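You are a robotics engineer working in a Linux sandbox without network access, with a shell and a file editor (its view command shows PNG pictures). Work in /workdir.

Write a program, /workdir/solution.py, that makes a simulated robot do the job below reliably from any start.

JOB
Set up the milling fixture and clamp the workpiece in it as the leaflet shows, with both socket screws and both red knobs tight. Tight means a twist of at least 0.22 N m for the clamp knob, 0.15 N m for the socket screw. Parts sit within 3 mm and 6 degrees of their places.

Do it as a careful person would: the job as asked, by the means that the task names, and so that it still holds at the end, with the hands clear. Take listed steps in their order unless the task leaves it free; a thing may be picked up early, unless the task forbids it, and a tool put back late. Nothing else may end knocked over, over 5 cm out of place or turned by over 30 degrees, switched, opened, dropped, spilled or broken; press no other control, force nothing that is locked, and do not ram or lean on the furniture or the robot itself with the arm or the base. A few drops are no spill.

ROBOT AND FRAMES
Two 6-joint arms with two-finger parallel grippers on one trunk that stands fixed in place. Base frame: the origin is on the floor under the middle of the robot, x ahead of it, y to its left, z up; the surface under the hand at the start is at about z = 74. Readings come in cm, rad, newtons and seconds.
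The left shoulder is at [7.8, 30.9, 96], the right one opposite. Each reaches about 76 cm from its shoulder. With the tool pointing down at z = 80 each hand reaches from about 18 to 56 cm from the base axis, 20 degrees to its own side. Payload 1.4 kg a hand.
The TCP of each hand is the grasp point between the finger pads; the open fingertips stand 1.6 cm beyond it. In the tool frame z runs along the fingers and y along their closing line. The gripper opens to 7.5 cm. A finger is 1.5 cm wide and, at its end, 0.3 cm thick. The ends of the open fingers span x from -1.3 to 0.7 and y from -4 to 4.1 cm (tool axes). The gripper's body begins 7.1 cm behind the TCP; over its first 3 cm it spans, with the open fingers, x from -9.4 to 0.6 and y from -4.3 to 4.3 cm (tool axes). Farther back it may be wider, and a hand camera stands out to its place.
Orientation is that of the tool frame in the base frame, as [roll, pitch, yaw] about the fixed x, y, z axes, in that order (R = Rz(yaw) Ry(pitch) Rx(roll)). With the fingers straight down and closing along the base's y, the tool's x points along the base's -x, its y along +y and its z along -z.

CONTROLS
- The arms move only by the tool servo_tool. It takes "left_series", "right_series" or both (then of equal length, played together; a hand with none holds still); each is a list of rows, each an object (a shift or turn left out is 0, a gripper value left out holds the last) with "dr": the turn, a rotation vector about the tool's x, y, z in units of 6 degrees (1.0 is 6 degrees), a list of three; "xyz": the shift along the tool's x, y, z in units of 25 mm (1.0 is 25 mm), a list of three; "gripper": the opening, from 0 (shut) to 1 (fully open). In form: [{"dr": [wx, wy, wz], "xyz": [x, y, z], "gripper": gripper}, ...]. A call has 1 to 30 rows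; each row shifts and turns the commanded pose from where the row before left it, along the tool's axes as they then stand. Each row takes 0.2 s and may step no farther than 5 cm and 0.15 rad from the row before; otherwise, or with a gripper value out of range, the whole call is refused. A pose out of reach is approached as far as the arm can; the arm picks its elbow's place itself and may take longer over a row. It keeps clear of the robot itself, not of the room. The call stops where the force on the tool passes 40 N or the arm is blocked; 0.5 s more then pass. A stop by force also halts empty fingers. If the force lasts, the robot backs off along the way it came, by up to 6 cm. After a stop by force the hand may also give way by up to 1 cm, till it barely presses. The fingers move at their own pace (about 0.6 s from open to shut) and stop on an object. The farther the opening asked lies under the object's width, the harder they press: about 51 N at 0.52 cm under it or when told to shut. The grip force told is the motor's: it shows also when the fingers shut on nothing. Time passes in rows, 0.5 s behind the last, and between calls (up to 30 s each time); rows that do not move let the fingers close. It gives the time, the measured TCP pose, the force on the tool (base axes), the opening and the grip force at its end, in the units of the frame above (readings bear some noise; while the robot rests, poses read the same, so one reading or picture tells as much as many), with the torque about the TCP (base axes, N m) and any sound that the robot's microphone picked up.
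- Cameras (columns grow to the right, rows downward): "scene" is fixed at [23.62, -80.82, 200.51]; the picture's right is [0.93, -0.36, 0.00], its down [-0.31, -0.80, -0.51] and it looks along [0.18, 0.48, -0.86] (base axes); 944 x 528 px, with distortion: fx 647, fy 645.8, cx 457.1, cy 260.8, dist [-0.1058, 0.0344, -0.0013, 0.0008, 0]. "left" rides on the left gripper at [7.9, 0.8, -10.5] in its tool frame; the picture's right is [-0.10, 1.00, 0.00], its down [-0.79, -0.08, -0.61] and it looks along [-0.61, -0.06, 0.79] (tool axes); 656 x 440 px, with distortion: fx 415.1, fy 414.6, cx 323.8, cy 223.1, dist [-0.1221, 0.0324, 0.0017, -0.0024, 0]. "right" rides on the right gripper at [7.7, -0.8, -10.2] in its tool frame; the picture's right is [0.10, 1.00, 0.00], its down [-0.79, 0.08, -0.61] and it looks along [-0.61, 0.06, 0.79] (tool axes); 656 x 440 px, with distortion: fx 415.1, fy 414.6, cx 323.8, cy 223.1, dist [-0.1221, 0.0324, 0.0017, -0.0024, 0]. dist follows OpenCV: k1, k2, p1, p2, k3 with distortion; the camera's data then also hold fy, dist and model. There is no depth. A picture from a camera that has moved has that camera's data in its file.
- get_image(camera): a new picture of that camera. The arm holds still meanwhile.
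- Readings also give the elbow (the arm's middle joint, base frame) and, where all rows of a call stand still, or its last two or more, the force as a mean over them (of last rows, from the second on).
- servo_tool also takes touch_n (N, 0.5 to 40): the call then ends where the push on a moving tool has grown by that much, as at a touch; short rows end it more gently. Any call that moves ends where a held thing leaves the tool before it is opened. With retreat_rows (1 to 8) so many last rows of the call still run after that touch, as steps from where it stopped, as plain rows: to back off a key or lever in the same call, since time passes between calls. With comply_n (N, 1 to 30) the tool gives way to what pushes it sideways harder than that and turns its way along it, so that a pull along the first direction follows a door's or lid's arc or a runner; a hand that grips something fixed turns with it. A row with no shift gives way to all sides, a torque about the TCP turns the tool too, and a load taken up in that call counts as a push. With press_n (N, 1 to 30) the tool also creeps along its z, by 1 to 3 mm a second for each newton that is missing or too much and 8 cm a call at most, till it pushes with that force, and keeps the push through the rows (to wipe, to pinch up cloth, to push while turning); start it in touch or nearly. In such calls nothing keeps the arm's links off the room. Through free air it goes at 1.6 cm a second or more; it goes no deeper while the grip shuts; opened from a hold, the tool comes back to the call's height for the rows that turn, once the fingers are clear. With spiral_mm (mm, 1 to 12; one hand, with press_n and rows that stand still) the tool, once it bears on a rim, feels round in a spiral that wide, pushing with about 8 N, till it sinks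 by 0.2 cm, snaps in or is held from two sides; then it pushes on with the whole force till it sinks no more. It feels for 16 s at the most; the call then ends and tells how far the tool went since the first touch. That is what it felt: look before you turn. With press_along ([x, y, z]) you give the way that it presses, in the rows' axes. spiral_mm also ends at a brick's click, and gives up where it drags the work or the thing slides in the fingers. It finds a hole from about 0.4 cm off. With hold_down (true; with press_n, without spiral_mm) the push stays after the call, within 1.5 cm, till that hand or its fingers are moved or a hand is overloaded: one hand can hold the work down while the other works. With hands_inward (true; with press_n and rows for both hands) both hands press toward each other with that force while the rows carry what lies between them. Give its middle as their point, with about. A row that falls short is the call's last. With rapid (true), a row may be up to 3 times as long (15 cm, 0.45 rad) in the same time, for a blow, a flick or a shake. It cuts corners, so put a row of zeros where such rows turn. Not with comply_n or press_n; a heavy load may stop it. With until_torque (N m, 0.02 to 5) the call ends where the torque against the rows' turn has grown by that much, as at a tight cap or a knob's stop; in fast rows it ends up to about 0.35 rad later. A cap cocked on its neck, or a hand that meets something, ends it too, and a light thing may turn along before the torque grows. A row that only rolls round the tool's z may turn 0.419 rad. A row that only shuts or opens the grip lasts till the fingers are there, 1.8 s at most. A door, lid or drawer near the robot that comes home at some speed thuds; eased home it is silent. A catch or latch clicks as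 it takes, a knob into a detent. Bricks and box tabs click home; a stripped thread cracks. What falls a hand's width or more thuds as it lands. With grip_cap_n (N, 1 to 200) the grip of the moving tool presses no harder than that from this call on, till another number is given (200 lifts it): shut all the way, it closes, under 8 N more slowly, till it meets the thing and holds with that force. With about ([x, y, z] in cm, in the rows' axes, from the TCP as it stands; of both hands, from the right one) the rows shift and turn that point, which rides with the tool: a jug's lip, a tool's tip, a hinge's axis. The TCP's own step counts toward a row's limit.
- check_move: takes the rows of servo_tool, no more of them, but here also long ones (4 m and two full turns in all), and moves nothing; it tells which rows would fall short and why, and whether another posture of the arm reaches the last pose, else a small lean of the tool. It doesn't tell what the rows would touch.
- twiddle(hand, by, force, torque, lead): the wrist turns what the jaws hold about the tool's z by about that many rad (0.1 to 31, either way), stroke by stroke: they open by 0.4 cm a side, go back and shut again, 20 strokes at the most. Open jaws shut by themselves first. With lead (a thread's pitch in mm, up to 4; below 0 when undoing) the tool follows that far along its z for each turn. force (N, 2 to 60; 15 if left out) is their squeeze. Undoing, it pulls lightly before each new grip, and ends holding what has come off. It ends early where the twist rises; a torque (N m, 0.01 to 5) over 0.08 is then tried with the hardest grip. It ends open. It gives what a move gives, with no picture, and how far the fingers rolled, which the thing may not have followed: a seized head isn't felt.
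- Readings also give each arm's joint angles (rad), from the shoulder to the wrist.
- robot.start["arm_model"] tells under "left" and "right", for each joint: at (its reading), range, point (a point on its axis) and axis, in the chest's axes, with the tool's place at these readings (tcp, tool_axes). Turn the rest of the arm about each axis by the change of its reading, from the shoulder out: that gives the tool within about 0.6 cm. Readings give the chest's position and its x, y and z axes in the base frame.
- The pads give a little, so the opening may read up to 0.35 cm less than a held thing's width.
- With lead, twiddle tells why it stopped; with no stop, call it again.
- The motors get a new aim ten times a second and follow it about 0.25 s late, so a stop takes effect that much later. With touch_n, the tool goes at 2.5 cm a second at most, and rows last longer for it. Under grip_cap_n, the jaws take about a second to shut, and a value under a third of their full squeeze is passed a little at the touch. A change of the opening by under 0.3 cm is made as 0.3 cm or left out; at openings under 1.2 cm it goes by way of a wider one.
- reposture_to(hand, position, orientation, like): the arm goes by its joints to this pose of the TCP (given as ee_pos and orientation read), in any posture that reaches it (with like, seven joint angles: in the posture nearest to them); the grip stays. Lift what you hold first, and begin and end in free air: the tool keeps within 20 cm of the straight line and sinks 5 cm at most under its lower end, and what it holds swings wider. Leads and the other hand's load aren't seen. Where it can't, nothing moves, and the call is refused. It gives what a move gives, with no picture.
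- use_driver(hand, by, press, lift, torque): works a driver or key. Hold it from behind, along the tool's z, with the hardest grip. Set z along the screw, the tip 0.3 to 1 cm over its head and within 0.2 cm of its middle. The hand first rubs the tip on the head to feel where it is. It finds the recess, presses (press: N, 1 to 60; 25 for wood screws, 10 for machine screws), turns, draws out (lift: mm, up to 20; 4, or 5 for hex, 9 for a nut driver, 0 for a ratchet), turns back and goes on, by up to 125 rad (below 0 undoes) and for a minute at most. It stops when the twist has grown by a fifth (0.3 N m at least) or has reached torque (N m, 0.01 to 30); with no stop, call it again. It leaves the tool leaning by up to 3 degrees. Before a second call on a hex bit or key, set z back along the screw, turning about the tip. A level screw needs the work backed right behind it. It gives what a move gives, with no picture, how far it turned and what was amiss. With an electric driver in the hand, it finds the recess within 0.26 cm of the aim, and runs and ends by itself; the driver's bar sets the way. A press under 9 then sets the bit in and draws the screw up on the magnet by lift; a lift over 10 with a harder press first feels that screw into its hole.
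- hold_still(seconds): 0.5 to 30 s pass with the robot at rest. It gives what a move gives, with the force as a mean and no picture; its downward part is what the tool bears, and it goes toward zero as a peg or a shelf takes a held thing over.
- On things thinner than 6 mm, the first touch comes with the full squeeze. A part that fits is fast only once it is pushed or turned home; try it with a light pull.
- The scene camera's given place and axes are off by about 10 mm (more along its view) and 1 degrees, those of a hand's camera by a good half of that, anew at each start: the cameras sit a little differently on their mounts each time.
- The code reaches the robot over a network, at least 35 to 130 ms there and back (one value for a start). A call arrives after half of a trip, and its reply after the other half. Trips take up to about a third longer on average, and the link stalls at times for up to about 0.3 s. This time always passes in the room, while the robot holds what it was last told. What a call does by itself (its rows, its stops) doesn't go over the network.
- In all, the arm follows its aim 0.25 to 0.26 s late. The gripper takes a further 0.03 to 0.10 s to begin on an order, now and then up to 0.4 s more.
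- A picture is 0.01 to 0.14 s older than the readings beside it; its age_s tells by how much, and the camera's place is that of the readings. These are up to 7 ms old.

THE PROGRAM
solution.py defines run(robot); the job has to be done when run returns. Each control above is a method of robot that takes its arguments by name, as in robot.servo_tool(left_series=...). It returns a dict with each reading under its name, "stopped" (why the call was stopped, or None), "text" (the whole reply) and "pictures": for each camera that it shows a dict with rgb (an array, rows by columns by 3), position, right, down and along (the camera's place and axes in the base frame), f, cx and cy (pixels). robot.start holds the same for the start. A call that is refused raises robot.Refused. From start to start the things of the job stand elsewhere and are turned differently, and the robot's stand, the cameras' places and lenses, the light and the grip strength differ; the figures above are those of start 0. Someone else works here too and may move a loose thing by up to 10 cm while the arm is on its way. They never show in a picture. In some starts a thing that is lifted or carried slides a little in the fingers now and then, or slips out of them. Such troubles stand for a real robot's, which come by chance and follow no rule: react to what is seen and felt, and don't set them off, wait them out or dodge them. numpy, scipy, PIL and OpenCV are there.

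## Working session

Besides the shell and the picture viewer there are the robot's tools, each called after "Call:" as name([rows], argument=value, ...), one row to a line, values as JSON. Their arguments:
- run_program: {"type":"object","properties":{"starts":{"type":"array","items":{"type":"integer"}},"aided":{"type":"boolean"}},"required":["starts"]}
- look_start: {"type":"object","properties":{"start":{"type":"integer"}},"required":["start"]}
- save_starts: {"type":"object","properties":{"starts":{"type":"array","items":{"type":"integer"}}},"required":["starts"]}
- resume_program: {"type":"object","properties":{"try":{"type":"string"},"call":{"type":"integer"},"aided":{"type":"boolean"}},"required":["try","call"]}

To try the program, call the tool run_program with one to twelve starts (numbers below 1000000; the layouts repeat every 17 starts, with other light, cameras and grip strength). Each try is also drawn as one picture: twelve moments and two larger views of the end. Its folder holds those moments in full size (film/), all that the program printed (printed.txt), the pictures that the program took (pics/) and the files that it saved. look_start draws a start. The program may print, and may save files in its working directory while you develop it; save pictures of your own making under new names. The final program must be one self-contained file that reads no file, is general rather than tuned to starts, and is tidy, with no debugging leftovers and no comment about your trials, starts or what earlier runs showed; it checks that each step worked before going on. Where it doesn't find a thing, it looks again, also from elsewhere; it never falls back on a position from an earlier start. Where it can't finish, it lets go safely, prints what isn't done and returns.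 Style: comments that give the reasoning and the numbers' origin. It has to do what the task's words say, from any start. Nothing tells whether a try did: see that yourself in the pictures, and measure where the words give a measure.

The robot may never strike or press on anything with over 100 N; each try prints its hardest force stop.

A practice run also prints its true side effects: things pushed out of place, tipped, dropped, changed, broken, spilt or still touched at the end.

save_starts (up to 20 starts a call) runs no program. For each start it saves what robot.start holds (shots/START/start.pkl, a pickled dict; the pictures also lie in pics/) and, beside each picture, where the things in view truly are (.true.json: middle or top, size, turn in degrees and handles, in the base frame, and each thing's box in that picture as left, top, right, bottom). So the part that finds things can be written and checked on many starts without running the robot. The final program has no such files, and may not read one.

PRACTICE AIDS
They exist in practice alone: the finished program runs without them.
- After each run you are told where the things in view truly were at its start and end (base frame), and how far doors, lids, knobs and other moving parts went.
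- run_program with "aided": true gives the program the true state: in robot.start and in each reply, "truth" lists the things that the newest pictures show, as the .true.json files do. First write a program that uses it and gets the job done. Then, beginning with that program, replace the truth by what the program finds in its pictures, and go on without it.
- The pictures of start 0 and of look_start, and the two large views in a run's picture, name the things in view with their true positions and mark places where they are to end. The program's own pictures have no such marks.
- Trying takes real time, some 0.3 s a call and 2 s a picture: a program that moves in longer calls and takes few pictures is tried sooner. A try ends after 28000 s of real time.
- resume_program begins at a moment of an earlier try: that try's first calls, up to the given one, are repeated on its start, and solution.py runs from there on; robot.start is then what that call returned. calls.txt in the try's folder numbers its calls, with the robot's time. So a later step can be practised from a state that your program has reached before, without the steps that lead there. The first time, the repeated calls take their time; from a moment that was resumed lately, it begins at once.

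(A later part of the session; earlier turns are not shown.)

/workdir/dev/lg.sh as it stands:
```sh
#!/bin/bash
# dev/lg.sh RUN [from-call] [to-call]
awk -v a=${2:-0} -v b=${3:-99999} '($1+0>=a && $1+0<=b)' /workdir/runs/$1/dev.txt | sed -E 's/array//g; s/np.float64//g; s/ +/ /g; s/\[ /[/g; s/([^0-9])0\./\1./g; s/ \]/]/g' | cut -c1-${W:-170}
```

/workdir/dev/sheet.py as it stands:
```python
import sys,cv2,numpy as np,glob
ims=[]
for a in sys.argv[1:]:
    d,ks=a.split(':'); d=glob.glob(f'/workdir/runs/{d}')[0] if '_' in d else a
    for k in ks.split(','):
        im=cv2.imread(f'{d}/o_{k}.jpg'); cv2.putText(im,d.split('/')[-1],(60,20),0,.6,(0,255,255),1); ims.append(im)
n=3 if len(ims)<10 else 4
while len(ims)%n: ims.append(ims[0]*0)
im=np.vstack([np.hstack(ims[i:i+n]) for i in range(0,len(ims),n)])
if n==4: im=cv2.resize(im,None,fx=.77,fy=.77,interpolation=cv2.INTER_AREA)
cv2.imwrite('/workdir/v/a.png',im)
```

Call:
run_program(starts=[64,66,67,68,69,70,71,74,76], aided=true)

```text
start 64: the program ran to its end; ended at 3259 s after 1747 calls; force stops 0; side effects: none; picture: runs/042_start64/film.png
truly, at the start (base frame, cm): rest button middle [43.4, 16.3, 75.2], turned 148.0 degrees; rest button middle [25.1, 14.8, 75.2], turned 128.0 degrees; shoulder pin middle [35.9, 40.1, 75.9], turned -1.0 degrees; shoulder pin middle [33.3, 12.4, 75.9], turned 75.0 degrees; heel post middle [51.5, 2.0, 76.1], turned -6.0 degrees; heel post middle [27.8, -7.0, 76.1], turned 19.0 degrees; tooling ball middle [27.2, 25.4, 76.1], turned -2.0 degrees; aluminum workpiece middle [47.4, 28.1, 74.9], turned -148.0 degrees; strap clamp middle [35.0, -53.5, 74.6], turned -72.0 degrees; thick washer middle [38.4, -26.9, 74.4], turned 156.0 degrees; strap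 clamp middle [26.9, 3.9, 74.6], turned 60.0 degrees; thick washer middle [34.4, -22.1, 74.4], turned -20.0 degrees; setting block middle [55.5, -20.4, 74.8], turned -101.0 degrees; clamp knob middle [41.4, -43.9, 75.2], turned -177.0 degrees; clamp knob middle [34.5, -43.8, 75.2], turned 28.0 degrees; socket screw middle [28.4, -20.7, 74.5], turned 170.0 degrees
truly, at the end (base frame, cm): shoulder pin middle [43.2, -1.2, 76.7], turned 1.0 degrees; heel post middle [41.7, -15.8, 76.9], turned 83.0 degrees; heel post middle [41.7, 5.8, 76.9], turned 34.0 degrees; tooling ball middle [48.3, -10.8, 76.9], turned 39.0 degrees; aluminum workpiece middle [41.7, -5.0, 78.1], turned 90.0 degrees; strap clamp middle [41.7, -12.9, 79.6], turned -90.0 degrees; thick washer middle [41.7, 2.8, 80.6], turned -100.0 degrees; strap clamp middle [41.7, 3.0, 79.6], turned 89.0 degrees; thick washer middle [41.7, -12.8, 80.6], turned 71.0 degrees; setting block middle [48.3, -0.5, 76.8], turned -92.0 degrees; clamp knob middle [41.7, 2.8, 82.2], turned -159.0 degrees; clamp knob middle [41.7, -12.8, 82.2], turned 99.0 degrees; socket screw middle [48.3, 1.4, 76.9], turned 34.0 degrees; socket screw middle [48.3, -2.2, 76.9], turned -79.0 degrees; yellow hex key middle [50.5, -44.1, 79.5], turned 7.0 degrees; plug block middle [35.0, 25.0, 75.0], turned -90.0 degrees
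The fixture is set up and the workpiece is clamped.

start 66: the program ran to its end; ended at 2567 s after 1375 calls; force stops 0; side effects: none; picture: runs/042_start66/film.png
truly, at the start (base frame, cm): rest button middle [25.6, 9.9, 75.2], turned 80.0 degrees; rest button middle [30.4, 12.7, 75.2], turned 22.0 degrees; shoulder pin middle [62.1, 1.7, 75.9], turned 14.0 degrees; shoulder pin middle [49.6, 33.3, 75.9], turned -89.0 degrees; heel post middle [36.5, 47.5, 76.1], turned -119.0 degrees; heel post middle [50.5, 39.8, 76.1], turned -32.0 degrees; tooling ball middle [58.0, 0.5, 76.1], turned -88.0 degrees; aluminum workpiece middle [50.4, 23.4, 74.9], turned -116.0 degrees; strap clamp middle [34.7, -21.8, 74.6], turned 107.0 degrees; thick washer middle [40.1, -36.8, 74.4], turned -79.0 degrees; strap clamp middle [27.5, -3.2, 74.6], turned 150.0 degrees; thick washer middle [38.7, -49.1, 74.4], turned -43.0 degrees; setting block middle [62.5, -20.8, 74.8], turned 89.0 degrees; clamp knob middle [33.1, -31.1, 75.2], turned -118.0 degrees; clamp knob middle [27.7, -19.7, 75.2], turned 75.0 degrees; socket screw middle [27.7, -10.9, 74.5], turned 147.0 degrees
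truly, at the end (base frame, cm): shoulder pin middle [43.2, 3.8, 76.7], turned -135.0 degrees; heel post middle [41.7, 10.8, 76.9], turned -137.0 degrees; tooling ball middle [48.3, -5.8, 76.9], turned -103.0 degrees; aluminum workpiece middle [41.7, 0.0, 78.1], turned 90.0 degrees; strap clamp middle [41.7, -8.0, 79.6], turned -91.0 degrees; thick washer middle [41.7, -7.8, 80.6], turned 24.0 degrees; strap clamp middle [41.7, 8.0, 79.6], turned 90.0 degrees; thick washer middle [41.7, 7.8, 80.6], turned 91.0 degrees; setting block middle [48.3, 4.6, 76.8], turned 86.0 degrees; clamp knob middle [41.7, 7.8, 82.2], turned -164.0 degrees; clamp knob middle [41.7, -7.8, 82.2], turned -103.0 degrees; socket screw middle [48.3, 6.4, 76.9], turned 44.0 degrees; socket screw middle [48.3, 2.8, 76.9], turned -58.0 degrees; plug block middle [35.0, 30.0, 75.0], turned -90.0 degrees; yellow hex key middle [52.0, -35.0, 79.5], turned 0.0 degrees
The fixture is set up and the workpiece is clamped.

start 67: the program ran to its end; ended at 4118 s after 2412 calls; force stops 2, the hardest at 40 N; side effects: none; picture: runs/042_start67/film.png
truly, at the start (base frame, cm): rest button middle [38.7, 14.2, 75.2], turned 123.0 degrees; rest button middle [51.5, 36.0, 75.2], turned 13.0 degrees; shoulder pin middle [43.6, 43.1, 75.9], turned -9.0 degrees; shoulder pin middle [32.6, 5.9, 75.9], turned -66.0 degrees; heel post middle [58.5, 40.8, 76.1], turned -123.0 degrees; heel post middle [43.2, 47.7, 76.1], turned 165.0 degrees; tooling ball middle [60.4, -1.7, 76.1], turned 54.0 degrees; aluminum workpiece middle [62.6, 26.3, 74.9], turned 178.0 degrees; strap clamp middle [39.2, -47.3, 74.6], turned 161.0 degrees; thick washer middle [32.5, -14.7, 74.4],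 turned -131.0 degrees; strap clamp middle [46.4, -19.8, 74.6], turned 179.0 degrees; thick washer middle [66.6, 0.6, 74.4], turned 90.0 degrees; setting block middle [33.0, -3.0, 74.8], turned 70.0 degrees; clamp knob middle [47.0, -31.1, 75.2], turned -136.0 degrees; clamp knob middle [72.8, -26.0, 75.2], turned 21.0 degrees; socket screw middle [46.6, -41.2, 74.5], turned 160.0 degrees
truly, at the end (base frame, cm): shoulder pin middle [48.2, 3.8, 76.7], turned -114.0 degrees; heel post middle [46.7, -10.8, 76.9], turned 178.0 degrees; heel post middle [46.7, 10.8, 76.9], turned 1.0 degrees; tooling ball middle [53.3, -5.8, 76.9], turned 55.0 degrees; aluminum workpiece middle [46.7, 0.0, 78.1], turned 90.0 degrees; strap clamp middle [46.7, 8.0, 79.6], turned 89.0 degrees; thick washer middle [46.7, 7.7, 80.6], turned -101.0 degrees; strap clamp middle [46.7, -8.1, 79.6], turned -90.0 degrees; thick washer middle [46.7, -7.8, 80.6], turned 60.0 degrees; setting block middle [53.2, 4.7, 76.8], turned 90.0 degrees; clamp knob middle [46.7, 7.8, 82.2], turned -151.0 degrees; clamp knob middle [46.7, -7.8, 82.2], turned -27.0 degrees; socket screw middle [53.3, 2.8, 76.9], turned -91.0 degrees; socket screw middle [53.3, 6.4, 76.9], turned 56.0 degrees; plug block middle [40.0, 30.0, 75.0], turned -90.0 degrees
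The fixture is set up and the workpiece is clamped.

start 68: the program ran to its end; ended at 3718 s after 2038 calls; force stops 1, the hardest at 40 N; side effects: none; picture: runs/042_start68/film.png
truly, at the start (base frame, cm): rest button middle [56.0, 19.0, 75.2], turned -86.0 degrees; rest button middle [43.6, 13.3, 75.2], turned -178.0 degrees; shoulder pin middle [61.1, 23.4, 75.9], turned 106.0 degrees; shoulder pin middle [54.6, 13.0, 75.9], turned 173.0 degrees; heel post middle [32.3, 36.0, 76.1], turned 127.0 degrees; heel post middle [37.0, 10.3, 76.1], turned -26.0 degrees; tooling ball middle [62.5, 30.4, 76.1], turned -54.0 degrees; aluminum workpiece middle [62.9, 9.9, 74.9], turned -131.0 degrees; strap clamp middle [31.6, -9.9, 74.6], turned 115.0 degrees; thick washer middle [56.5, -53.5, 74.4], turned 152.0 degrees; strap clamp middle [34.8, -43.7, 74.6], turned 113.0 degrees; thick washer middle [65.0, -24.8, 74.4], turned -133.0 degrees; setting block middle [46.4, -30.0, 74.8], turned 67.0 degrees; clamp knob middle [36.5, -22.0, 75.2], turned 49.0 degrees; clamp knob middle [44.1, -41.9, 75.2], turned -138.0 degrees; socket screw middle [37.9, -29.4, 74.5], turned -153.0 degrees
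truly, at the end (base frame, cm): shoulder pin middle [48.2, -1.2, 76.7], turned 144.0 degrees; heel post middle [46.7, -15.8, 76.9], turned 95.0 degrees; tooling ball middle [53.3, -10.8, 76.9], turned -100.0 degrees; aluminum workpiece middle [46.7, -5.0, 78.1], turned 90.0 degrees; strap clamp middle [46.8, 3.0, 79.6], turned 89.0 degrees; thick washer middle [46.7, 2.8, 80.6], turned -130.0 degrees; strap clamp middle [46.6, -13.0, 79.6], turned -90.0 degrees; thick washer middle [46.6, -12.8, 80.6], turned -120.0 degrees; setting block middle [53.4, -0.4, 76.8], turned 90.0 degrees; clamp knob middle [46.7, -12.8, 82.2], turned -24.0 degrees; clamp knob middle [46.7, 2.8, 82.2], turned -95.0 degrees; socket screw middle [53.3, 1.4, 76.9], turned -129.0 degrees; socket screw middle [53.3, -2.2, 76.9], turned 148.0 degrees; yellow hex key middle [55.2, -42.8, 79.5], turned 2.0 degrees
The fixture is set up and the workpiece is clamped.

start 69: the program ran to its end; ended at 3125 s after 1725 calls; force stops 1, the hardest at 40 N; side effects: none; picture: runs/042_start69/film.png
truly, at the start (base frame, cm): rest button middle [48.1, 43.6, 75.2], turned 163.0 degrees; rest button middle [50.8, 52.1, 75.2], turned -52.0 degrees; shoulder pin middle [59.6, 23.9, 75.9], turned -45.0 degrees; shoulder pin middle [36.4, 21.4, 75.9], turned -6.0 degrees; heel post middle [53.1, 33.4, 76.1], turned -62.0 degrees; heel post middle [32.5, 18.8, 76.1], turned 40.0 degrees; tooling ball middle [59.8, 10.3, 76.1], turned -5.0 degrees; aluminum workpiece middle [68.4, 36.7, 74.9], turned -128.0 degrees; strap clamp middle [35.1, 0.0, 74.6], turned -11.0 degrees; thick washer middle [47.4, -29.9, 74.4], turned -118.0 degrees; strap clamp middle [41.4, -13.0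, 74.6], turned 136.0 degrees; thick washer middle [47.0, -36.1, 74.4], turned -166.0 degrees; setting block middle [39.5, 9.6, 74.8], turned -101.0 degrees; clamp knob middle [31.3, -29.1, 75.2], turned -1.0 degrees; clamp knob middle [36.8, -23.2, 75.2], turned 19.0 degrees; socket screw middle [68.0, -35.8, 74.5], turned -28.0 degrees
truly, at the end (base frame, cm): shoulder pin middle [48.2, 8.8, 76.7], turned -97.0 degrees; heel post middle [46.7, -5.8, 76.9], turned -5.0 degrees; tooling ball middle [53.3, -0.8, 76.9], turned -5.0 degrees; aluminum workpiece middle [46.7, 5.0, 78.1], turned 90.0 degrees; strap clamp middle [46.7, 13.1, 79.6], turned 91.0 degrees; thick washer middle [46.6, -2.8, 80.6], turned -59.0 degrees; strap clamp middle [46.7, -3.0, 79.6], turned -90.0 degrees; thick washer middle [46.7, 12.8, 80.6], turned -167.0 degrees; setting block middle [53.4, 9.6, 76.8], turned -89.0 degrees; clamp knob middle [46.7, -2.8, 82.2], turned 82.0 degrees; clamp knob middle [46.7, 12.8, 82.2], turned -23.0 degrees; socket screw middle [53.3, 7.8, 76.9], turned -131.0 degrees; socket screw middle [53.3, 11.4, 76.9], turned 59.0 degrees; plug block middle [36.5, 36.6, 75.0], turned -107.0 degrees
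The fixture is set up and the workpiece is clamped.

start 70: the program ran to its end; ended at 3366 s after 1803 calls; force stops 0; side effects: none; picture: runs/042_start70/film.png
truly, at the start (base frame, cm): rest button middle [44.9, 10.5, 75.2], turned 15.0 degrees; rest button middle [49.3, 12.3, 75.2], turned 18.0 degrees; shoulder pin middle [27.0, -6.5, 75.9], turned 65.0 degrees; shoulder pin middle [52.5, 3.0, 75.9], turned 97.0 degrees; heel post middle [58.2, 0.6, 76.1], turned 33.0 degrees; heel post middle [44.4, 5.2, 76.1], turned -66.0 degrees; tooling ball middle [42.6, 20.0, 76.1], turned -49.0 degrees; aluminum workpiece middle [55.3, 25.3, 74.9], turned -112.0 degrees; strap clamp middle [29.7, -23.7, 74.6], turned -20.0 degrees; thick washer middle [48.3, -65.5, 74.4], turned 173.0 degrees; strap clamp middle [27.1, -46.3, 74.6], turned -66.0 degrees; thick washer middle [34.8, -48.2, 74.4], turned 97.0 degrees; setting block middle [55.4, -7.1, 74.8], turned 59.0 degrees; clamp knob middle [48.2, -58.8, 75.2], turned -27.0 degrees; clamp knob middle [66.3, -30.7, 75.2], turned -147.0 degrees; socket screw middle [54.9, -19.2, 74.5], turned -41.0 degrees
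truly, at the end (base frame, cm): shoulder pin middle [43.2, -11.2, 76.7], turned -37.0 degrees; heel post middle [41.7, -25.8, 76.9], turned 78.0 degrees; tooling ball middle [48.3, -20.8, 76.9], turned -48.0 degrees; aluminum workpiece middle [41.7, -15.0, 78.1], turned 90.0 degrees; strap clamp middle [41.7, -22.9, 79.6], turned -90.0 degrees; strap clamp middle [41.7, -7.1, 79.6], turned 90.0 degrees; thick washer middle [41.8, -7.2, 80.6], turned -172.0 degrees; setting block middle [48.3, -10.3, 76.8], turned 93.0 degrees; clamp knob middle [41.7, -7.2, 82.2], turned -25.0 degrees; clamp knob middle [41.7, -22.8, 82.2], turned -84.0 degrees; socket screw middle [48.3, -12.2, 76.9], turned -56.0 degrees; socket screw middle [48.3, -8.6, 76.9], turned 140.0 degrees; yellow hex key middle [42.0, -50.4, 79.5], turned 2.0 degrees; key block middle [41.8, -45.4, 75.5], turned -88.0 degrees
The fixture is set up and the workpiece is clamped.

start 71: the program ran to its end; ended at 3410 s after 1997 calls; force stops 3, the hardest at 40 N; side effects: none; picture: runs/042_start71/film.png
truly, at the start (base frame, cm): rest button middle [56.8, 4.3, 75.8], turned -13.0 degrees; rest button middle [35.6, 21.2, 75.2], turned 28.0 degrees; shoulder pin middle [38.3, 7.0, 75.9], turned -81.0 degrees; shoulder pin middle [36.4, 2.6, 75.9], turned 80.0 degrees; heel post middle [60.3, 21.4, 76.1], turned -115.0 degrees; heel post middle [67.1, -11.4, 76.1], turned 176.0 degrees; tooling ball middle [52.9, 23.8, 76.1], turned 130.0 degrees; aluminum workpiece middle [73.6, 2.2, 74.9], turned 88.0 degrees; strap clamp middle [55.0, -38.4, 74.6], turned 92.0 degrees; thick washer middle [41.1, -25.9, 74.4], turned 74.0 degrees; strap clamp middle [69.8, -25.0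, 74.6], turned 150.0 degrees; thick washer middle [37.5, -52.1, 74.4], turned -111.0 degrees; setting block middle [43.5, -49.5, 74.8], turned -93.0 degrees; clamp knob middle [37.6, -40.8, 75.2], turned 124.0 degrees; clamp knob middle [50.2, -52.7, 75.2], turned 35.0 degrees; socket screw middle [56.8, -30.0, 74.5], turned 126.0 degrees
truly, at the end (base frame, cm): shoulder pin middle [53.2, -6.2, 76.7], turned 48.0 degrees; heel post middle [51.7, 0.8, 76.9], turned 169.0 degrees; heel post middle [51.7, -20.8, 76.9], turned -157.0 degrees; tooling ball middle [58.3, -15.8, 76.9], turned 88.0 degrees; aluminum workpiece middle [51.7, -10.0, 78.1], turned 90.0 degrees; strap clamp middle [51.8, -2.0, 79.6], turned 90.0 degrees; thick washer middle [51.6, -17.8, 80.6], turned 28.0 degrees; strap clamp middle [51.7, -18.0, 79.6], turned -91.0 degrees; thick washer middle [51.7, -2.2, 80.6], turned -102.0 degrees; setting block middle [58.4, -5.4, 76.8], turned -91.0 degrees; clamp knob middle [51.7, -17.8, 82.2], turned 145.0 degrees; clamp knob middle [51.7, -2.2, 82.2], turned 106.0 degrees; socket screw middle [58.3, -7.2, 76.9], turned -176.0 degrees; socket screw middle [58.3, -3.6, 76.9], turned -131.0 degrees
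The fixture is set up and the workpiece is clamped.

start 74: the program ran to its end; ended at 4419 s after 2728 calls; force stops 3, the hardest at 40 N; side effects: none; picture: runs/042_start74/film.png
truly, at the start (base frame, cm): rest button middle [34.6, 35.2, 75.2], turned -111.0 degrees; shoulder pin middle [58.7, 26.7, 75.9], turned 33.0 degrees; shoulder pin middle [40.2, -0.6, 75.9], turned -42.0 degrees; heel post middle [63.6, 4.9, 74.8], turned 85.0 degrees; heel post middle [57.4, 36.3, 76.1], turned 25.0 degrees; tooling ball middle [36.7, 29.4, 76.1], turned 116.0 degrees; aluminum workpiece middle [67.6, 14.1, 74.9], turned 172.0 degrees; strap clamp middle [40.7, -44.0, 74.6], turned -12.0 degrees; thick washer middle [42.5, -23.3, 74.4], turned 142.0 degrees; strap clamp middle [34.6, -10.9, 74.6], turned 76.0 degrees; thick washer middle [49.5, -46.2, 74.4], turned -63.0 degrees; setting block middle [72.4, -33.8, 74.8], turned 35.0 degrees; clamp knob middle [42.1, -10.7, 75.2], turned -9.0 degrees; clamp knob middle [39.1, -30.9, 75.2], turned 108.0 degrees; socket screw middle [49.9, -24.0, 74.5], turned -88.0 degrees; socket screw middle [71.6, -42.3, 74.5], turned 79.0 degrees
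truly, at the end (base frame, cm): rest button middle [50.2, -1.2, 76.0], turned -113.0 degrees; shoulder pin middle [50.2, -8.8, 76.7], turned -9.0 degrees; shoulder pin middle [53.2, -1.2, 76.7], turned -57.0 degrees; heel post middle [51.5, -15.4, 78.1], turned -11.0 degrees; heel post middle [51.7, 5.8, 76.9], turned -66.0 degrees; tooling ball middle [58.3, -10.8, 76.9], turned 26.0 degrees; aluminum workpiece middle [51.7, -5.0, 78.1], turned 90.0 degrees; strap clamp middle [51.5, -12.9, 76.6], turned -170.0 degrees; thick washer middle [51.7, -12.8, 77.6], turned 129.0 degrees; strap clamp middle [51.8, 3.0, 79.6], turned 90.0 degrees; thick washer middle [51.7, 2.7, 80.6], turned -33.0 degrees; setting block middle [58.3, -0.3, 76.8], turned 92.0 degrees; clamp knob middle [42.1, -10.7, 75.2], turned -9.0 degrees; clamp knob middle [39.1, -30.9, 75.2], turned 108.0 degrees; socket screw middle [58.3, 1.4, 76.9], turned -137.0 degrees; socket screw middle [58.3, -2.2, 76.9], turned 162.0 degrees
Giving up: the washer is out of reach
Not done: fit the washer, fit the clamp knob, fit the clamp knob

start 76: the program ran to its end; ended at 2838 s after 1578 calls; force stops 0; side effects: none; picture: runs/042_start76/film.png
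truly, at the start (base frame, cm): rest button middle [65.7, 5.4, 75.2], turned -114.0 degrees; rest button middle [66.8, 0.8, 75.2], turned 175.0 degrees; shoulder pin middle [32.9, -8.3, 75.9], turned 162.0 degrees; shoulder pin middle [30.7, 6.9, 75.9], turned -138.0 degrees; heel post middle [43.4, 1.3, 76.1], turned 155.0 degrees; heel post middle [57.8, 25.3, 76.1], turned 129.0 degrees; tooling ball middle [37.3, -6.5, 76.1], turned -36.0 degrees; aluminum workpiece middle [53.5, 16.4, 74.9], turned -64.0 degrees; strap clamp middle [35.5, -43.4, 74.6], turned 48.0 degrees; thick washer middle [55.5, -65.4, 74.4], turned -26.0 degrees; strap clamp middle [65.6, -28.4, 74.6], turned -110.0 degrees; thick washer middle [33.7, -35.4, 74.4], turned -56.0 degrees; setting block middle [47.0, -37.1, 74.8], turned 58.0 degrees; clamp knob middle [39.1, -31.3, 75.2], turned 174.0 degrees; clamp knob middle [37.5, -63.5, 75.2], turned 82.0 degrees; socket screw middle [30.3, -30.8, 74.5], turned -149.0 degrees
truly, at the end (base frame, cm): rest button middle [45.2, -11.2, 76.0], turned -145.0 degrees; shoulder pin middle [48.2, -11.2, 76.7], turned -165.0 degrees; heel post middle [46.7, -4.2, 76.9], turned -160.0 degrees; heel post middle [46.7, -25.8, 76.9], turned -143.0 degrees; tooling ball middle [53.3, -20.8, 76.9], turned -111.0 degrees; aluminum workpiece middle [46.7, -15.0, 78.1], turned -90.0 degrees; strap clamp middle [46.7, -7.0, 79.6], turned 90.0 degrees; thick washer middle [46.7, -22.7, 80.6], turned -43.0 degrees; strap clamp middle [46.7, -23.0, 79.6], turned -91.0 degrees; thick washer middle [46.7, -7.2, 80.6], turned -87.0 degrees; setting block middle [53.2, -10.3, 76.8], turned 90.0 degrees; clamp knob middle [46.7, -22.8, 82.2], turned 98.0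 degrees; clamp knob middle [46.7, -7.2, 82.2], turned 99.0 degrees; socket screw middle [53.3, -8.6, 76.9], turned 160.0 degrees; socket screw middle [53.3, -12.2, 76.9], turned -25.0 degrees; yellow hex key middle [57.8, -47.1, 79.5], turned 10.0 degrees
The fixture is set up and the workpiece is clamped.
```

```bash
cd /workdir; grep -E 'TROUBLE|STOPPED' runs/042_*/dev.txt | cut -c10-150; grep "== ck" runs/042_start74/dev.txt | tr -s ' ' | cut -d' ' -f2,6- | tr '\n' ';'
```

```text
start64/dev.txt: 351    595     STOPPED stopped in row 10 (left hand): the held thing left the tool; the commanded pose is now the measured o
start64/dev.txt: 351    595 TROUBLE the socket screw slipped out of the fingers
start64/dev.txt: 360    612 TROUBLE the setting block doesn't stay in its place
start64/dev.txt: 611   1035 TROUBLE the socket screw won't go in
start64/dev.txt: 915   1664     STOPPED stopped in row 7 (right hand): the held thing left the tool; the commanded pose is now the measured o
start66/dev.txt: 576   1072     STOPPED stopped in row 8 (left hand): the held thing left the tool; the commanded pose is now the measured on
start67/dev.txt: 413    615 TROUBLE the setting block doesn't stay in its place
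start67/dev.txt: 750   1113 TROUBLE the socket screw doesn't catch its thread
start67/dev.txt:1102   1725 TROUBLE the socket screw won't go in
start67/dev.txt:1210   1912     STOPPED stopped in row 8 (left hand): the force on the tool passed its limit at 40 N (the readings are from a
start67/dev.txt:1311   2105     STOPPED stopped in row 5 (left hand): the force on the tool passed its limit at 40 N (the readings are from a
start67/dev.txt:1330   2138     STOPPED stopped in row 6 (left hand): the held thing left the tool; the commanded pose is now the measured on
start67/dev.txt:1484   2409     STOPPED stopped in row 7 (left hand): the held thing left the tool; the commanded pose is now the measured on
start67/dev.txt:1499   2435     STOPPED stopped in row 6 (left hand): the held thing left the tool; the commanded pose is now the measured on
start67/dev.txt:1515   2462     STOPPED stopped in row 7 (left hand): the held thing left the tool; the commanded pose is now the measured on
start67/dev.txt:1802   2937     STOPPED stopped in row 20 (left hand): the arm was blocked (hand on something outside); the commanded pose is
start67/dev.txt:1803   2938 TROUBLE travel stopped
start68/dev.txt: 661   1190     STOPPED stopped in row 2 (left hand): the force on the tool passed its limit at 40 N (the readings are from a
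start68/dev.txt: 727   1301     STOPPED stopped in row 1 (left hand): the held thing left the tool; the commanded pose is now the measured on
start68/dev.txt: 743   1328     STOPPED stopped in row 8 (left hand): the held thing left the tool; the commanded pose is now the measured on
start68/dev.txt: 762   1358     STOPPED stopped in row 8 (left hand): the held thing left the tool; the commanded pose is now the measured on
start68/dev.txt: 772   1375     STOPPED stopped in row 8 (left hand): the held thing left the tool; the commanded pose is now the measured on
start68/dev.txt: 786   1396     STOPPED stopped in row 5 (left hand): the held thing left the tool; the commanded pose is now the measured on
start68/dev.txt:1030   1810     STOPPED stopped in row 5 (right hand): the held thing left the tool; the commanded pose is now the measured o
start68/dev.txt:1141   2008     STOPPED stopped in row 12 (left hand): the held thing left the tool; the commanded pose is now the measured o
start68/dev.txt:1141   2008 TROUBLE the rest button slipped out of the fingers
start69/dev.txt: 685   1270     STOPPED stopped in row 8 (left hand): the force on the tool passed its limit at 40 N (the readings are from a
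start69/dev.txt:1057   1896 TROUBLE the heel post won't go in
start70/dev.txt: 808   1549 TROUBLE the rest button won't go in
start70/dev.txt: 907   1710 TROUBLE the rest button won't go in
start70/dev.txt:1012   1880 TROUBLE the rest button won't go in
start70/dev.txt:1100   2036 TROUBLE the rest button won't go in
start71/dev.txt: 325    537     STOPPED stopped in row 7 (right hand): the force on the tool passed its limit at 40 N (the readings are from 
start71/dev.txt: 385    633     STOPPED stopped in row 8 (right hand): the force on the tool passed its limit at 40 N (the readings are from 
start71/dev.txt: 397    652     STOPPED stopped in row 7 (right hand): the force on the tool passed its limit at 40 N (the readings are from 
start71/dev.txt: 578    938     STOPPED stopped in row 1 (right hand): the held thing left the tool; the commanded pose is now the measured o
start71/dev.txt: 802   1303     STOPPED stopped in row 8 (right hand): the held thing left the tool; the commanded pose is now the measured o
start71/dev.txt: 813   1320     STOPPED stopped in row 9 (right hand): the held thing left the tool; the commanded pose is now the measured o
start74/dev.txt: 582    983     STOPPED stopped in row 6 (left hand): the force on the tool passed its limit at 40 N (the readings are from a
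start74/dev.txt: 726   1236     STOPPED stopped in row 1 (left hand): the force on the tool passed its limit at 40 N (the readings are from a
start74/dev.txt: 765   1293     STOPPED stopped in row 1 (left hand): the force on the tool passed its limit at 40 N (the readings are from a
start74/dev.txt: 825   1378     STOPPED stopped in row 9 (left hand): the held thing left the tool; the commanded pose is now the measured on
start74/dev.txt: 826   1378     STOPPED stopped in row 1 (left hand): the held thing left the tool; the commanded pose is now the measured on
start74/dev.txt:1288   2133 TROUBLE the rest button won't go in
start74/dev.txt:1542   2570 TROUBLE the heel post won't go in
start74/dev.txt:1638   2723 TROUBLE the heel post won't go in
start74/dev.txt:1727   2866 TROUBLE the heel post won't go in
start76/dev.txt: 645   1158     STOPPED stopped in row 8 (right hand): the held thing left the tool; the commanded pose is now the measured o
136 136 setting block;363 363 socket screw;440 440 socket screw;528 528 catch;545 545 turn;846 846 turn;1838 shoulder pin;1886 shoulder pin;1959 rest button;2013 rest button;2222 tooling ball;2277 heel post;2377 heel post;3039 workpiece;3156 strap clamp;3227 strap clamp;3339 washer;3390 washer;4383 end;
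```

```bash
cd /workdir; W=150 dev/lg.sh 042_start74 1395 1900 | grep -vE "poise" | cut -c1-140 | awk 'NR<=28 || NR>=95'
```

```text
1401 2316 probe [.11 .02 .09] [-.1 .3 3.9]
1402 2319 probe [.13 -.45 .08] [-.8 .5 4.2]
1407 2326 hand .98 [-.01 . .01] reg 126 .77 [-.15 .11 .1] at [.09 -.46 1.14] ERR[.01 -.08 -.06] y-65 t4 #84
1412 2334 probe [.18 -. .2] [-1.4 .9 2.5]
1413 2336 probe [.3 -.41 .21] [-2.7 .3 2.3]
1417 2342 hand .95 [-. -. -.] reg 130 .80 [-.16 .13 .09] at [.34 -.57 1.1] ERR[.04 -.09 -.] y-65 t4 #85
1421 2349 probe [.15 .23 .18] [-4.6 .4 3.]
1422 2352 probe [-.11 -.08 -.3] [-2.8 -.1 .5]
1424 2356 down [-.19 -.13 .4] [-.1 .5 5.4]
1427 2362 down [-.22 -.09 .39] [.1 -.2 7.6]
1432 2370 hand .00 [. . .] reg 0 .00 [-.16 .13 .09] at ERR[-. -.04 .13] y-65 t2 #86
1439 2377 check .86 [-.01 .02] .00 ERR[-.01 .02 -.] y-65 t0 #87
1439 2377 == ck 1439 heel post
1444 2392 sight heel post left cost 18.2 r1 lean 41 q [.63 .6 .18] off [1.16 -.1 -.12] ERR[1.21 -.02 -.12] y85 t90 #88
1449 2406 sight heel post left cost 20.2 r1 lean 42 q [.65 .65 .19] off [-.06 -.06 .01] ERR[1.15 -.07 -.12] y85 t90 #89
1455 2415 grip miss [.09 -.06 .07] opening 1.46
1462 2431 hand .00 [. . .] reg 0 .00 [-. . .] at ERR[.18 -.25 -.83] y-102 t180 #90
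1465 2436 laid [-.15 .22 -.38 .02 -.01 -.]
1477 2464 sight heel post right cost 1.8 r0 lean 30 q [.57 .51 .31] off [-.03 .44 -.07] ERR[. .21 -.07] y-103 t180 #91
1485 2477 grip miss [.05 -.02 .13] opening 1.46
1491 2489 hand .00 [. . .] reg 204 .53 [. .02 -.08] at [.07 -.07 1.11] ERR[-.03 .05 -.19] y-132 t180 #92
1497 2498 probe [-.04 .05 -.19] [-1. -1.3 2.5]
1498 2501 probe [.08 .16 -.18] [.8 -1. 2.7]
1503 2508 hand .00 [. . .] reg 211 .55 [.04 .06 -.1] at [.12 .51 1.06] ERR[.01 -.02 -.14] y-131 t179 #93
1506 2512 probe [.02 .06 -.16] [-1. -.8 3.5]
1507 2515 probe [-.14 .41 -.18] [-3.4 . 2.9]
1511 2521 hand .00 [. . .] reg 203 .53 [.06 . -.17] at [-.28 .57 .95] ERR[-.05 .04 -.15] y-131 t179 #94
1515 2527 probe [-.16 .27 -.22] [-2.2 -1.1 2.9]
1788 2964 down [-.41 .35 .4] [.4 -1. 8.]
1793 2971 hand .35 [. .02 .29] reg 0 .00 [-.03 .06 -.11] at ERR[.05 -.4 -.81] y-10 t177 #121
1797 2976 hand .50 [-.01 .02 .06] reg 137 .61 [.02 .03 -.09] at [-.84 .5 .9] ERR[.03 -.42 -.8] y-10 t177 #122
1809 2989 hand .61 [-.01 .02 .18] reg 107 .82 [-.03 .08 -.13] at [.35 -.13 .89] ERR[. -.45 -.81] y-10 t177 #123
1816 2999 probe [-.27 -.29 -.54] [-1. -.5 .7]
1817 3001 down [-.29 -.28 .39] [-.2 -.3 7.2]
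1820 3006 down [-.59 -.01 .33] [.5 -.2 7.7]
1825 3014 hand .37 [.02 .02 .71] reg 0 .00 [-.03 .08 -.13] at ERR[-.07 -.32 -.87] y-10 t178 #124
1829 3018 hand .59 [-.02 .04 .27] reg 163 .72 [.03 .03 -.11] at [-1.2 .03 .93] ERR[-.01 -.41 -.87] y-10 t177 #125
1837 3027 hand .56 [-.01 .04 .23] reg 110 .79 [-.01 .05 -.11] at [.51 .38 1.1] ERR[.07 -.38 -.9] y-10 t179 #126
1838 3030 probe [-.14 .27 -.51] [. .3 1.]
1839 3031 down [-.09 .27 .27] [-.8 . 6.2]
1841 3033 hand .53 [.27 .06 3.52] reg 0 .00 [-.01 .05 -.11] at ERR[-.03 -.39 -1.08] y-11 t179 #127
1847 3039 check .69 [-.04 .35] .00 ERR[-.04 -.05 -1.2] y-10 t180 #128
1847 3039 == ck 1847 workpiece
1855 3060 sight workpiece left cost 4.6 r0 lean 35 q [.48 .48] off [-.13 -.3 -.22] ERR[.01 -.08 -.22] y172 t0 #129
1860 3068 grip miss [.24 -.01 .12] opening 5.58
1867 3083 hand .73 [-.36 .16 -.4] reg 231 .63 [-.24 .01 .02] at [.01 .01 1.19] ERR[. -.4 -.01] y91 t2 #130
1874 3092 probe [.03 -.1 .25] [-1.8 .4 -.4]
1875 3095 probe [.31 -.46 .12] [-1.2 1.5 -.4]
1880 3102 hand .71 [-.02 .03 .03] reg 229 .64 [-.33 .03 .1] at [.42 -.62 .98] ERR[-. -.42 -.12] y90 t1 #131
1883 3107 probe [-.18 .01 .12] [-.9 .5 2.9]
1884 3110 probe [.36 -.18 .1] [-.9 1.7 1.2]
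1888 3116 hand .72 [-.02 .01 -.12] reg 233 .61 [-.35 .07 .13] at [.48 -.25 1.19] ERR[-.03 -.42 -.11] y90 t1 #132
1895 3126 probe [.06 .14 .13] [-1.1 2.5 .3]
1896 3129 probe [.08 .15 .11] [-3.1 1.4 .7]
```

```bash
cd /workdir; python3 dev/sheet.py 042_start74:88,89,91,92,107,128; sed -n 165,239p dev/src/40_shapes.py; W=150 dev/lg.sh 042_start74 1540 1790 | grep -E "sight|laid|TROUBLE" | cut -c1-150
```

```text
        X, first, second = self.edges[:, :3], self.edges[:, 6:9], self.edges[:, 9:]
        a, b = ((eye - X) * first).sum(1) > 0, ((eye - X) * second).sum(1) > 0
        bend = (first * second).sum(1)
        edges = self.edges[(a != b) | (a & ((bend < .82) | (bend > .9999)))]
        for piece in self.pieces if len(self.pieces) > 1 else ():
            edges = edges[~piece.hides(eye, edges[:, :3])]
        return edges


class Thing:
    def __init__(self, shape, T):
        self.shape, self.T = shape, T

    @property
    def middle(self):
        return apply(self.T, [self.shape.middle])[0]

    def distance(self, X):
        X = apply(inv(self.T), X)
        return np.min([piece.distance(X) for piece in self.shape.pieces], axis=0)

    def hides(self, eye, X):
        eye, X = apply(inv(self.T), [eye])[0], apply(inv(self.T), X)
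        return np.any([piece.hides(eye, X) for piece in self.shape.pieces], axis=0)


def peg(name, colour, top, *more):
    """The pins, buttons, posts and the ball all have the same shank and the same collar."""
    return Shape(name, [turned("steel", (.42, 0), (.5, .08), (.5, 1.2)), turned(colour, (.8, 1.2), (.8, top)), *more],
                 folds=0, rests=[(0, 90)] + [(0, 180)] * (not more), colour=colour)


BUTTON = peg("rest button", "black", 2.4)
POST = peg("heel post", "blue", 4.2)
PIN = peg("shoulder pin", "yellow", 2.4, turned("yellow", (.49, 2.4), (.49, 3.3), (.42, 3.6), (.27, 3.9)))
BALL = peg("tooling ball", "steel", 2.4, turned("steel", (.3, 2.4), (.3, 3.1)),
           turned("steel", *[(.6 * np.sin(a), 3.6 - .6 * np.cos(a)) for a in np.linspace(.4, 2.95, 7)]))
SCREW = Shape("socket screw", [turned("black", (.27, 0), (.39, .12), (.39, 2.2)), turned("black", (.65, 2.2), (.65, 3))],
              folds=0, rests=[(0, 81), (0, 180)])
WASHER = Shape("washer", [turned("yellow", (1.1, 0), (1.1, .8))], [(0, 0, .47)], folds=0)
LOBES = circle(48) * (1.65 + .15 * np.cos(np.arange(48) * np.pi / 4))[:, None]
KNOB = Shape("clamp knob", [turned("steel", (.9, 0), (.9, 1.1)),
                            Piece("red", np.vstack([size * LOBES + z * EZ for size, z in
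                                                    ((.92, 1.1), (1, 1.23), (1, 2.2), (.9, 2.4))]), True)],
             folds=6, rests=[(0, 180), (90, 0)])
# A convex piece spans the hollows between the lobes; no edge is to be seen there.
KNOB.edges = KNOB.edges[(np.cos(6 * np.arctan2(*KNOB.edges[:, 1::-1].T)) > -.1) | (norm(KNOB.edges[:, :2]) < 1)]
BLOCK = Shape("setting block", [box("yellow", 6, 2.4, 1.6)], [(-1.8, 0, .5), (1.8, 0, .5)], folds=2, rests=[(90, 0)])
WORKPIECE = Shape("workpiece", [box("steel", 11.2, 5.6, 1.8)], [(0, 0, 1.5), (3.8, -1.5, .55), (-3.8, 1.5, .55)],
                  folds=2, grams=280)       # the only part whose weight matters
STRAP = Shape("strap clamp", [Piece("black", np.vstack([corners((-4.1, 3.5), (-1.2, 1.2), (0, .6)),     # nose at +x
                                                        corners((-4.1, 2.3), (-1.2, 1.2), [1.2])]))],
              [(0, 0, .53)])
FLAT = (WASHER, BLOCK, WORKPIECE, STRAP)
PEGS = (BUTTON, POST, PIN, BALL)
PARTS = (*FLAT, *PEGS, SCREW, KNOB)

# Things that are only in the way.
PLUG_BLOCK = Shape("plug block", [box("wood", 18, 8.8, 2)], folds=2)
KEY_BLOCK = Shape("key block", [box("wood", 17, 5, 3)], folds=2)
KEY = Shape("hex key", [turned("steel", (.35, 0), (.35, 8.2)), block("yellow", (-3.6, 3.6), (-.9, .9), (8.2, 10))], folds=2)
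LEAFLET = Shape("leaflet", [Piece("paper", np.vstack([corners((0, 20), (-21.5, 21.5), [0]),     # from its foot
                                                      corners((12, 14), (-21.5, 21.5), [27])]))])
PLATE = Shape("plate", [block("plate", PLATE_X, PLATE_Y, (TABLE, 0)),
                        block("plate", PLATE_X, (-15, 15), (TABLE, TABLE + .6))])
RING = Shape("ring", [turned("white", (RING_RADIUS, 0), (RING_RADIUS, RING_HEIGHT))])
STUD = Shape("stud", [turned("steel", (.39, 0), (.39, STUD_TOP - .18), (.29, STUD_TOP))])
TRUNK = Shape("trunk", [block("black", (-15, 18.5), (-44, 44), (0, 91)),    # in the base frame
                        block("black", (-15, 6), (-7, 7), (0, 170))])
HAND = Shape("hand", [block("black", (-9.4, 1), (-6, 6), (-21, 1.6)), block("black", (0, 10), (-2, 2), (-14, -10))])
# Until it has been looked at, all up to 14 cm over the table or over 62 cm ahead counts as taken.
UNSEEN = Shape("unseen", [block("black", (18, 120), (-120, 120), (0, 88)),
                          block("black", (62, 120), (-120, 120), (0, 170))])


1542 2570 TROUBLE the heel post won't go in
1549 2582 laid [. .09 -.1 .01 . -.]
1559 2600 sight heel post right cost 1.8 r0 lean 12 q [.71 .69 .57] off [-.57 -.09 -.25] ERR[-.66 -.11 -.25] y-147 t180 #99
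1638 2723 TROUBLE the heel post won't go in
1645 2736 laid [-.2 .09 .01 .01 -.01 .]
1655 2752 sight heel post right cost 1.8 r0 lean 18 q [.58 .52 .37] off [.65 .13 -.08] ERR[-.08 -.21 -.08] y-131 t180 #108
1727 2866 TROUBLE the heel post won't go in
1735 2882 laid [.06 .12 .03 . . .]
1745 2899 sight heel post right cost 1.9 r0 lean 23 q [.75 .7 .51] off [-.73 .37 -.25] ERR[-.86 .09 -.25] y-131 t180 #116
```

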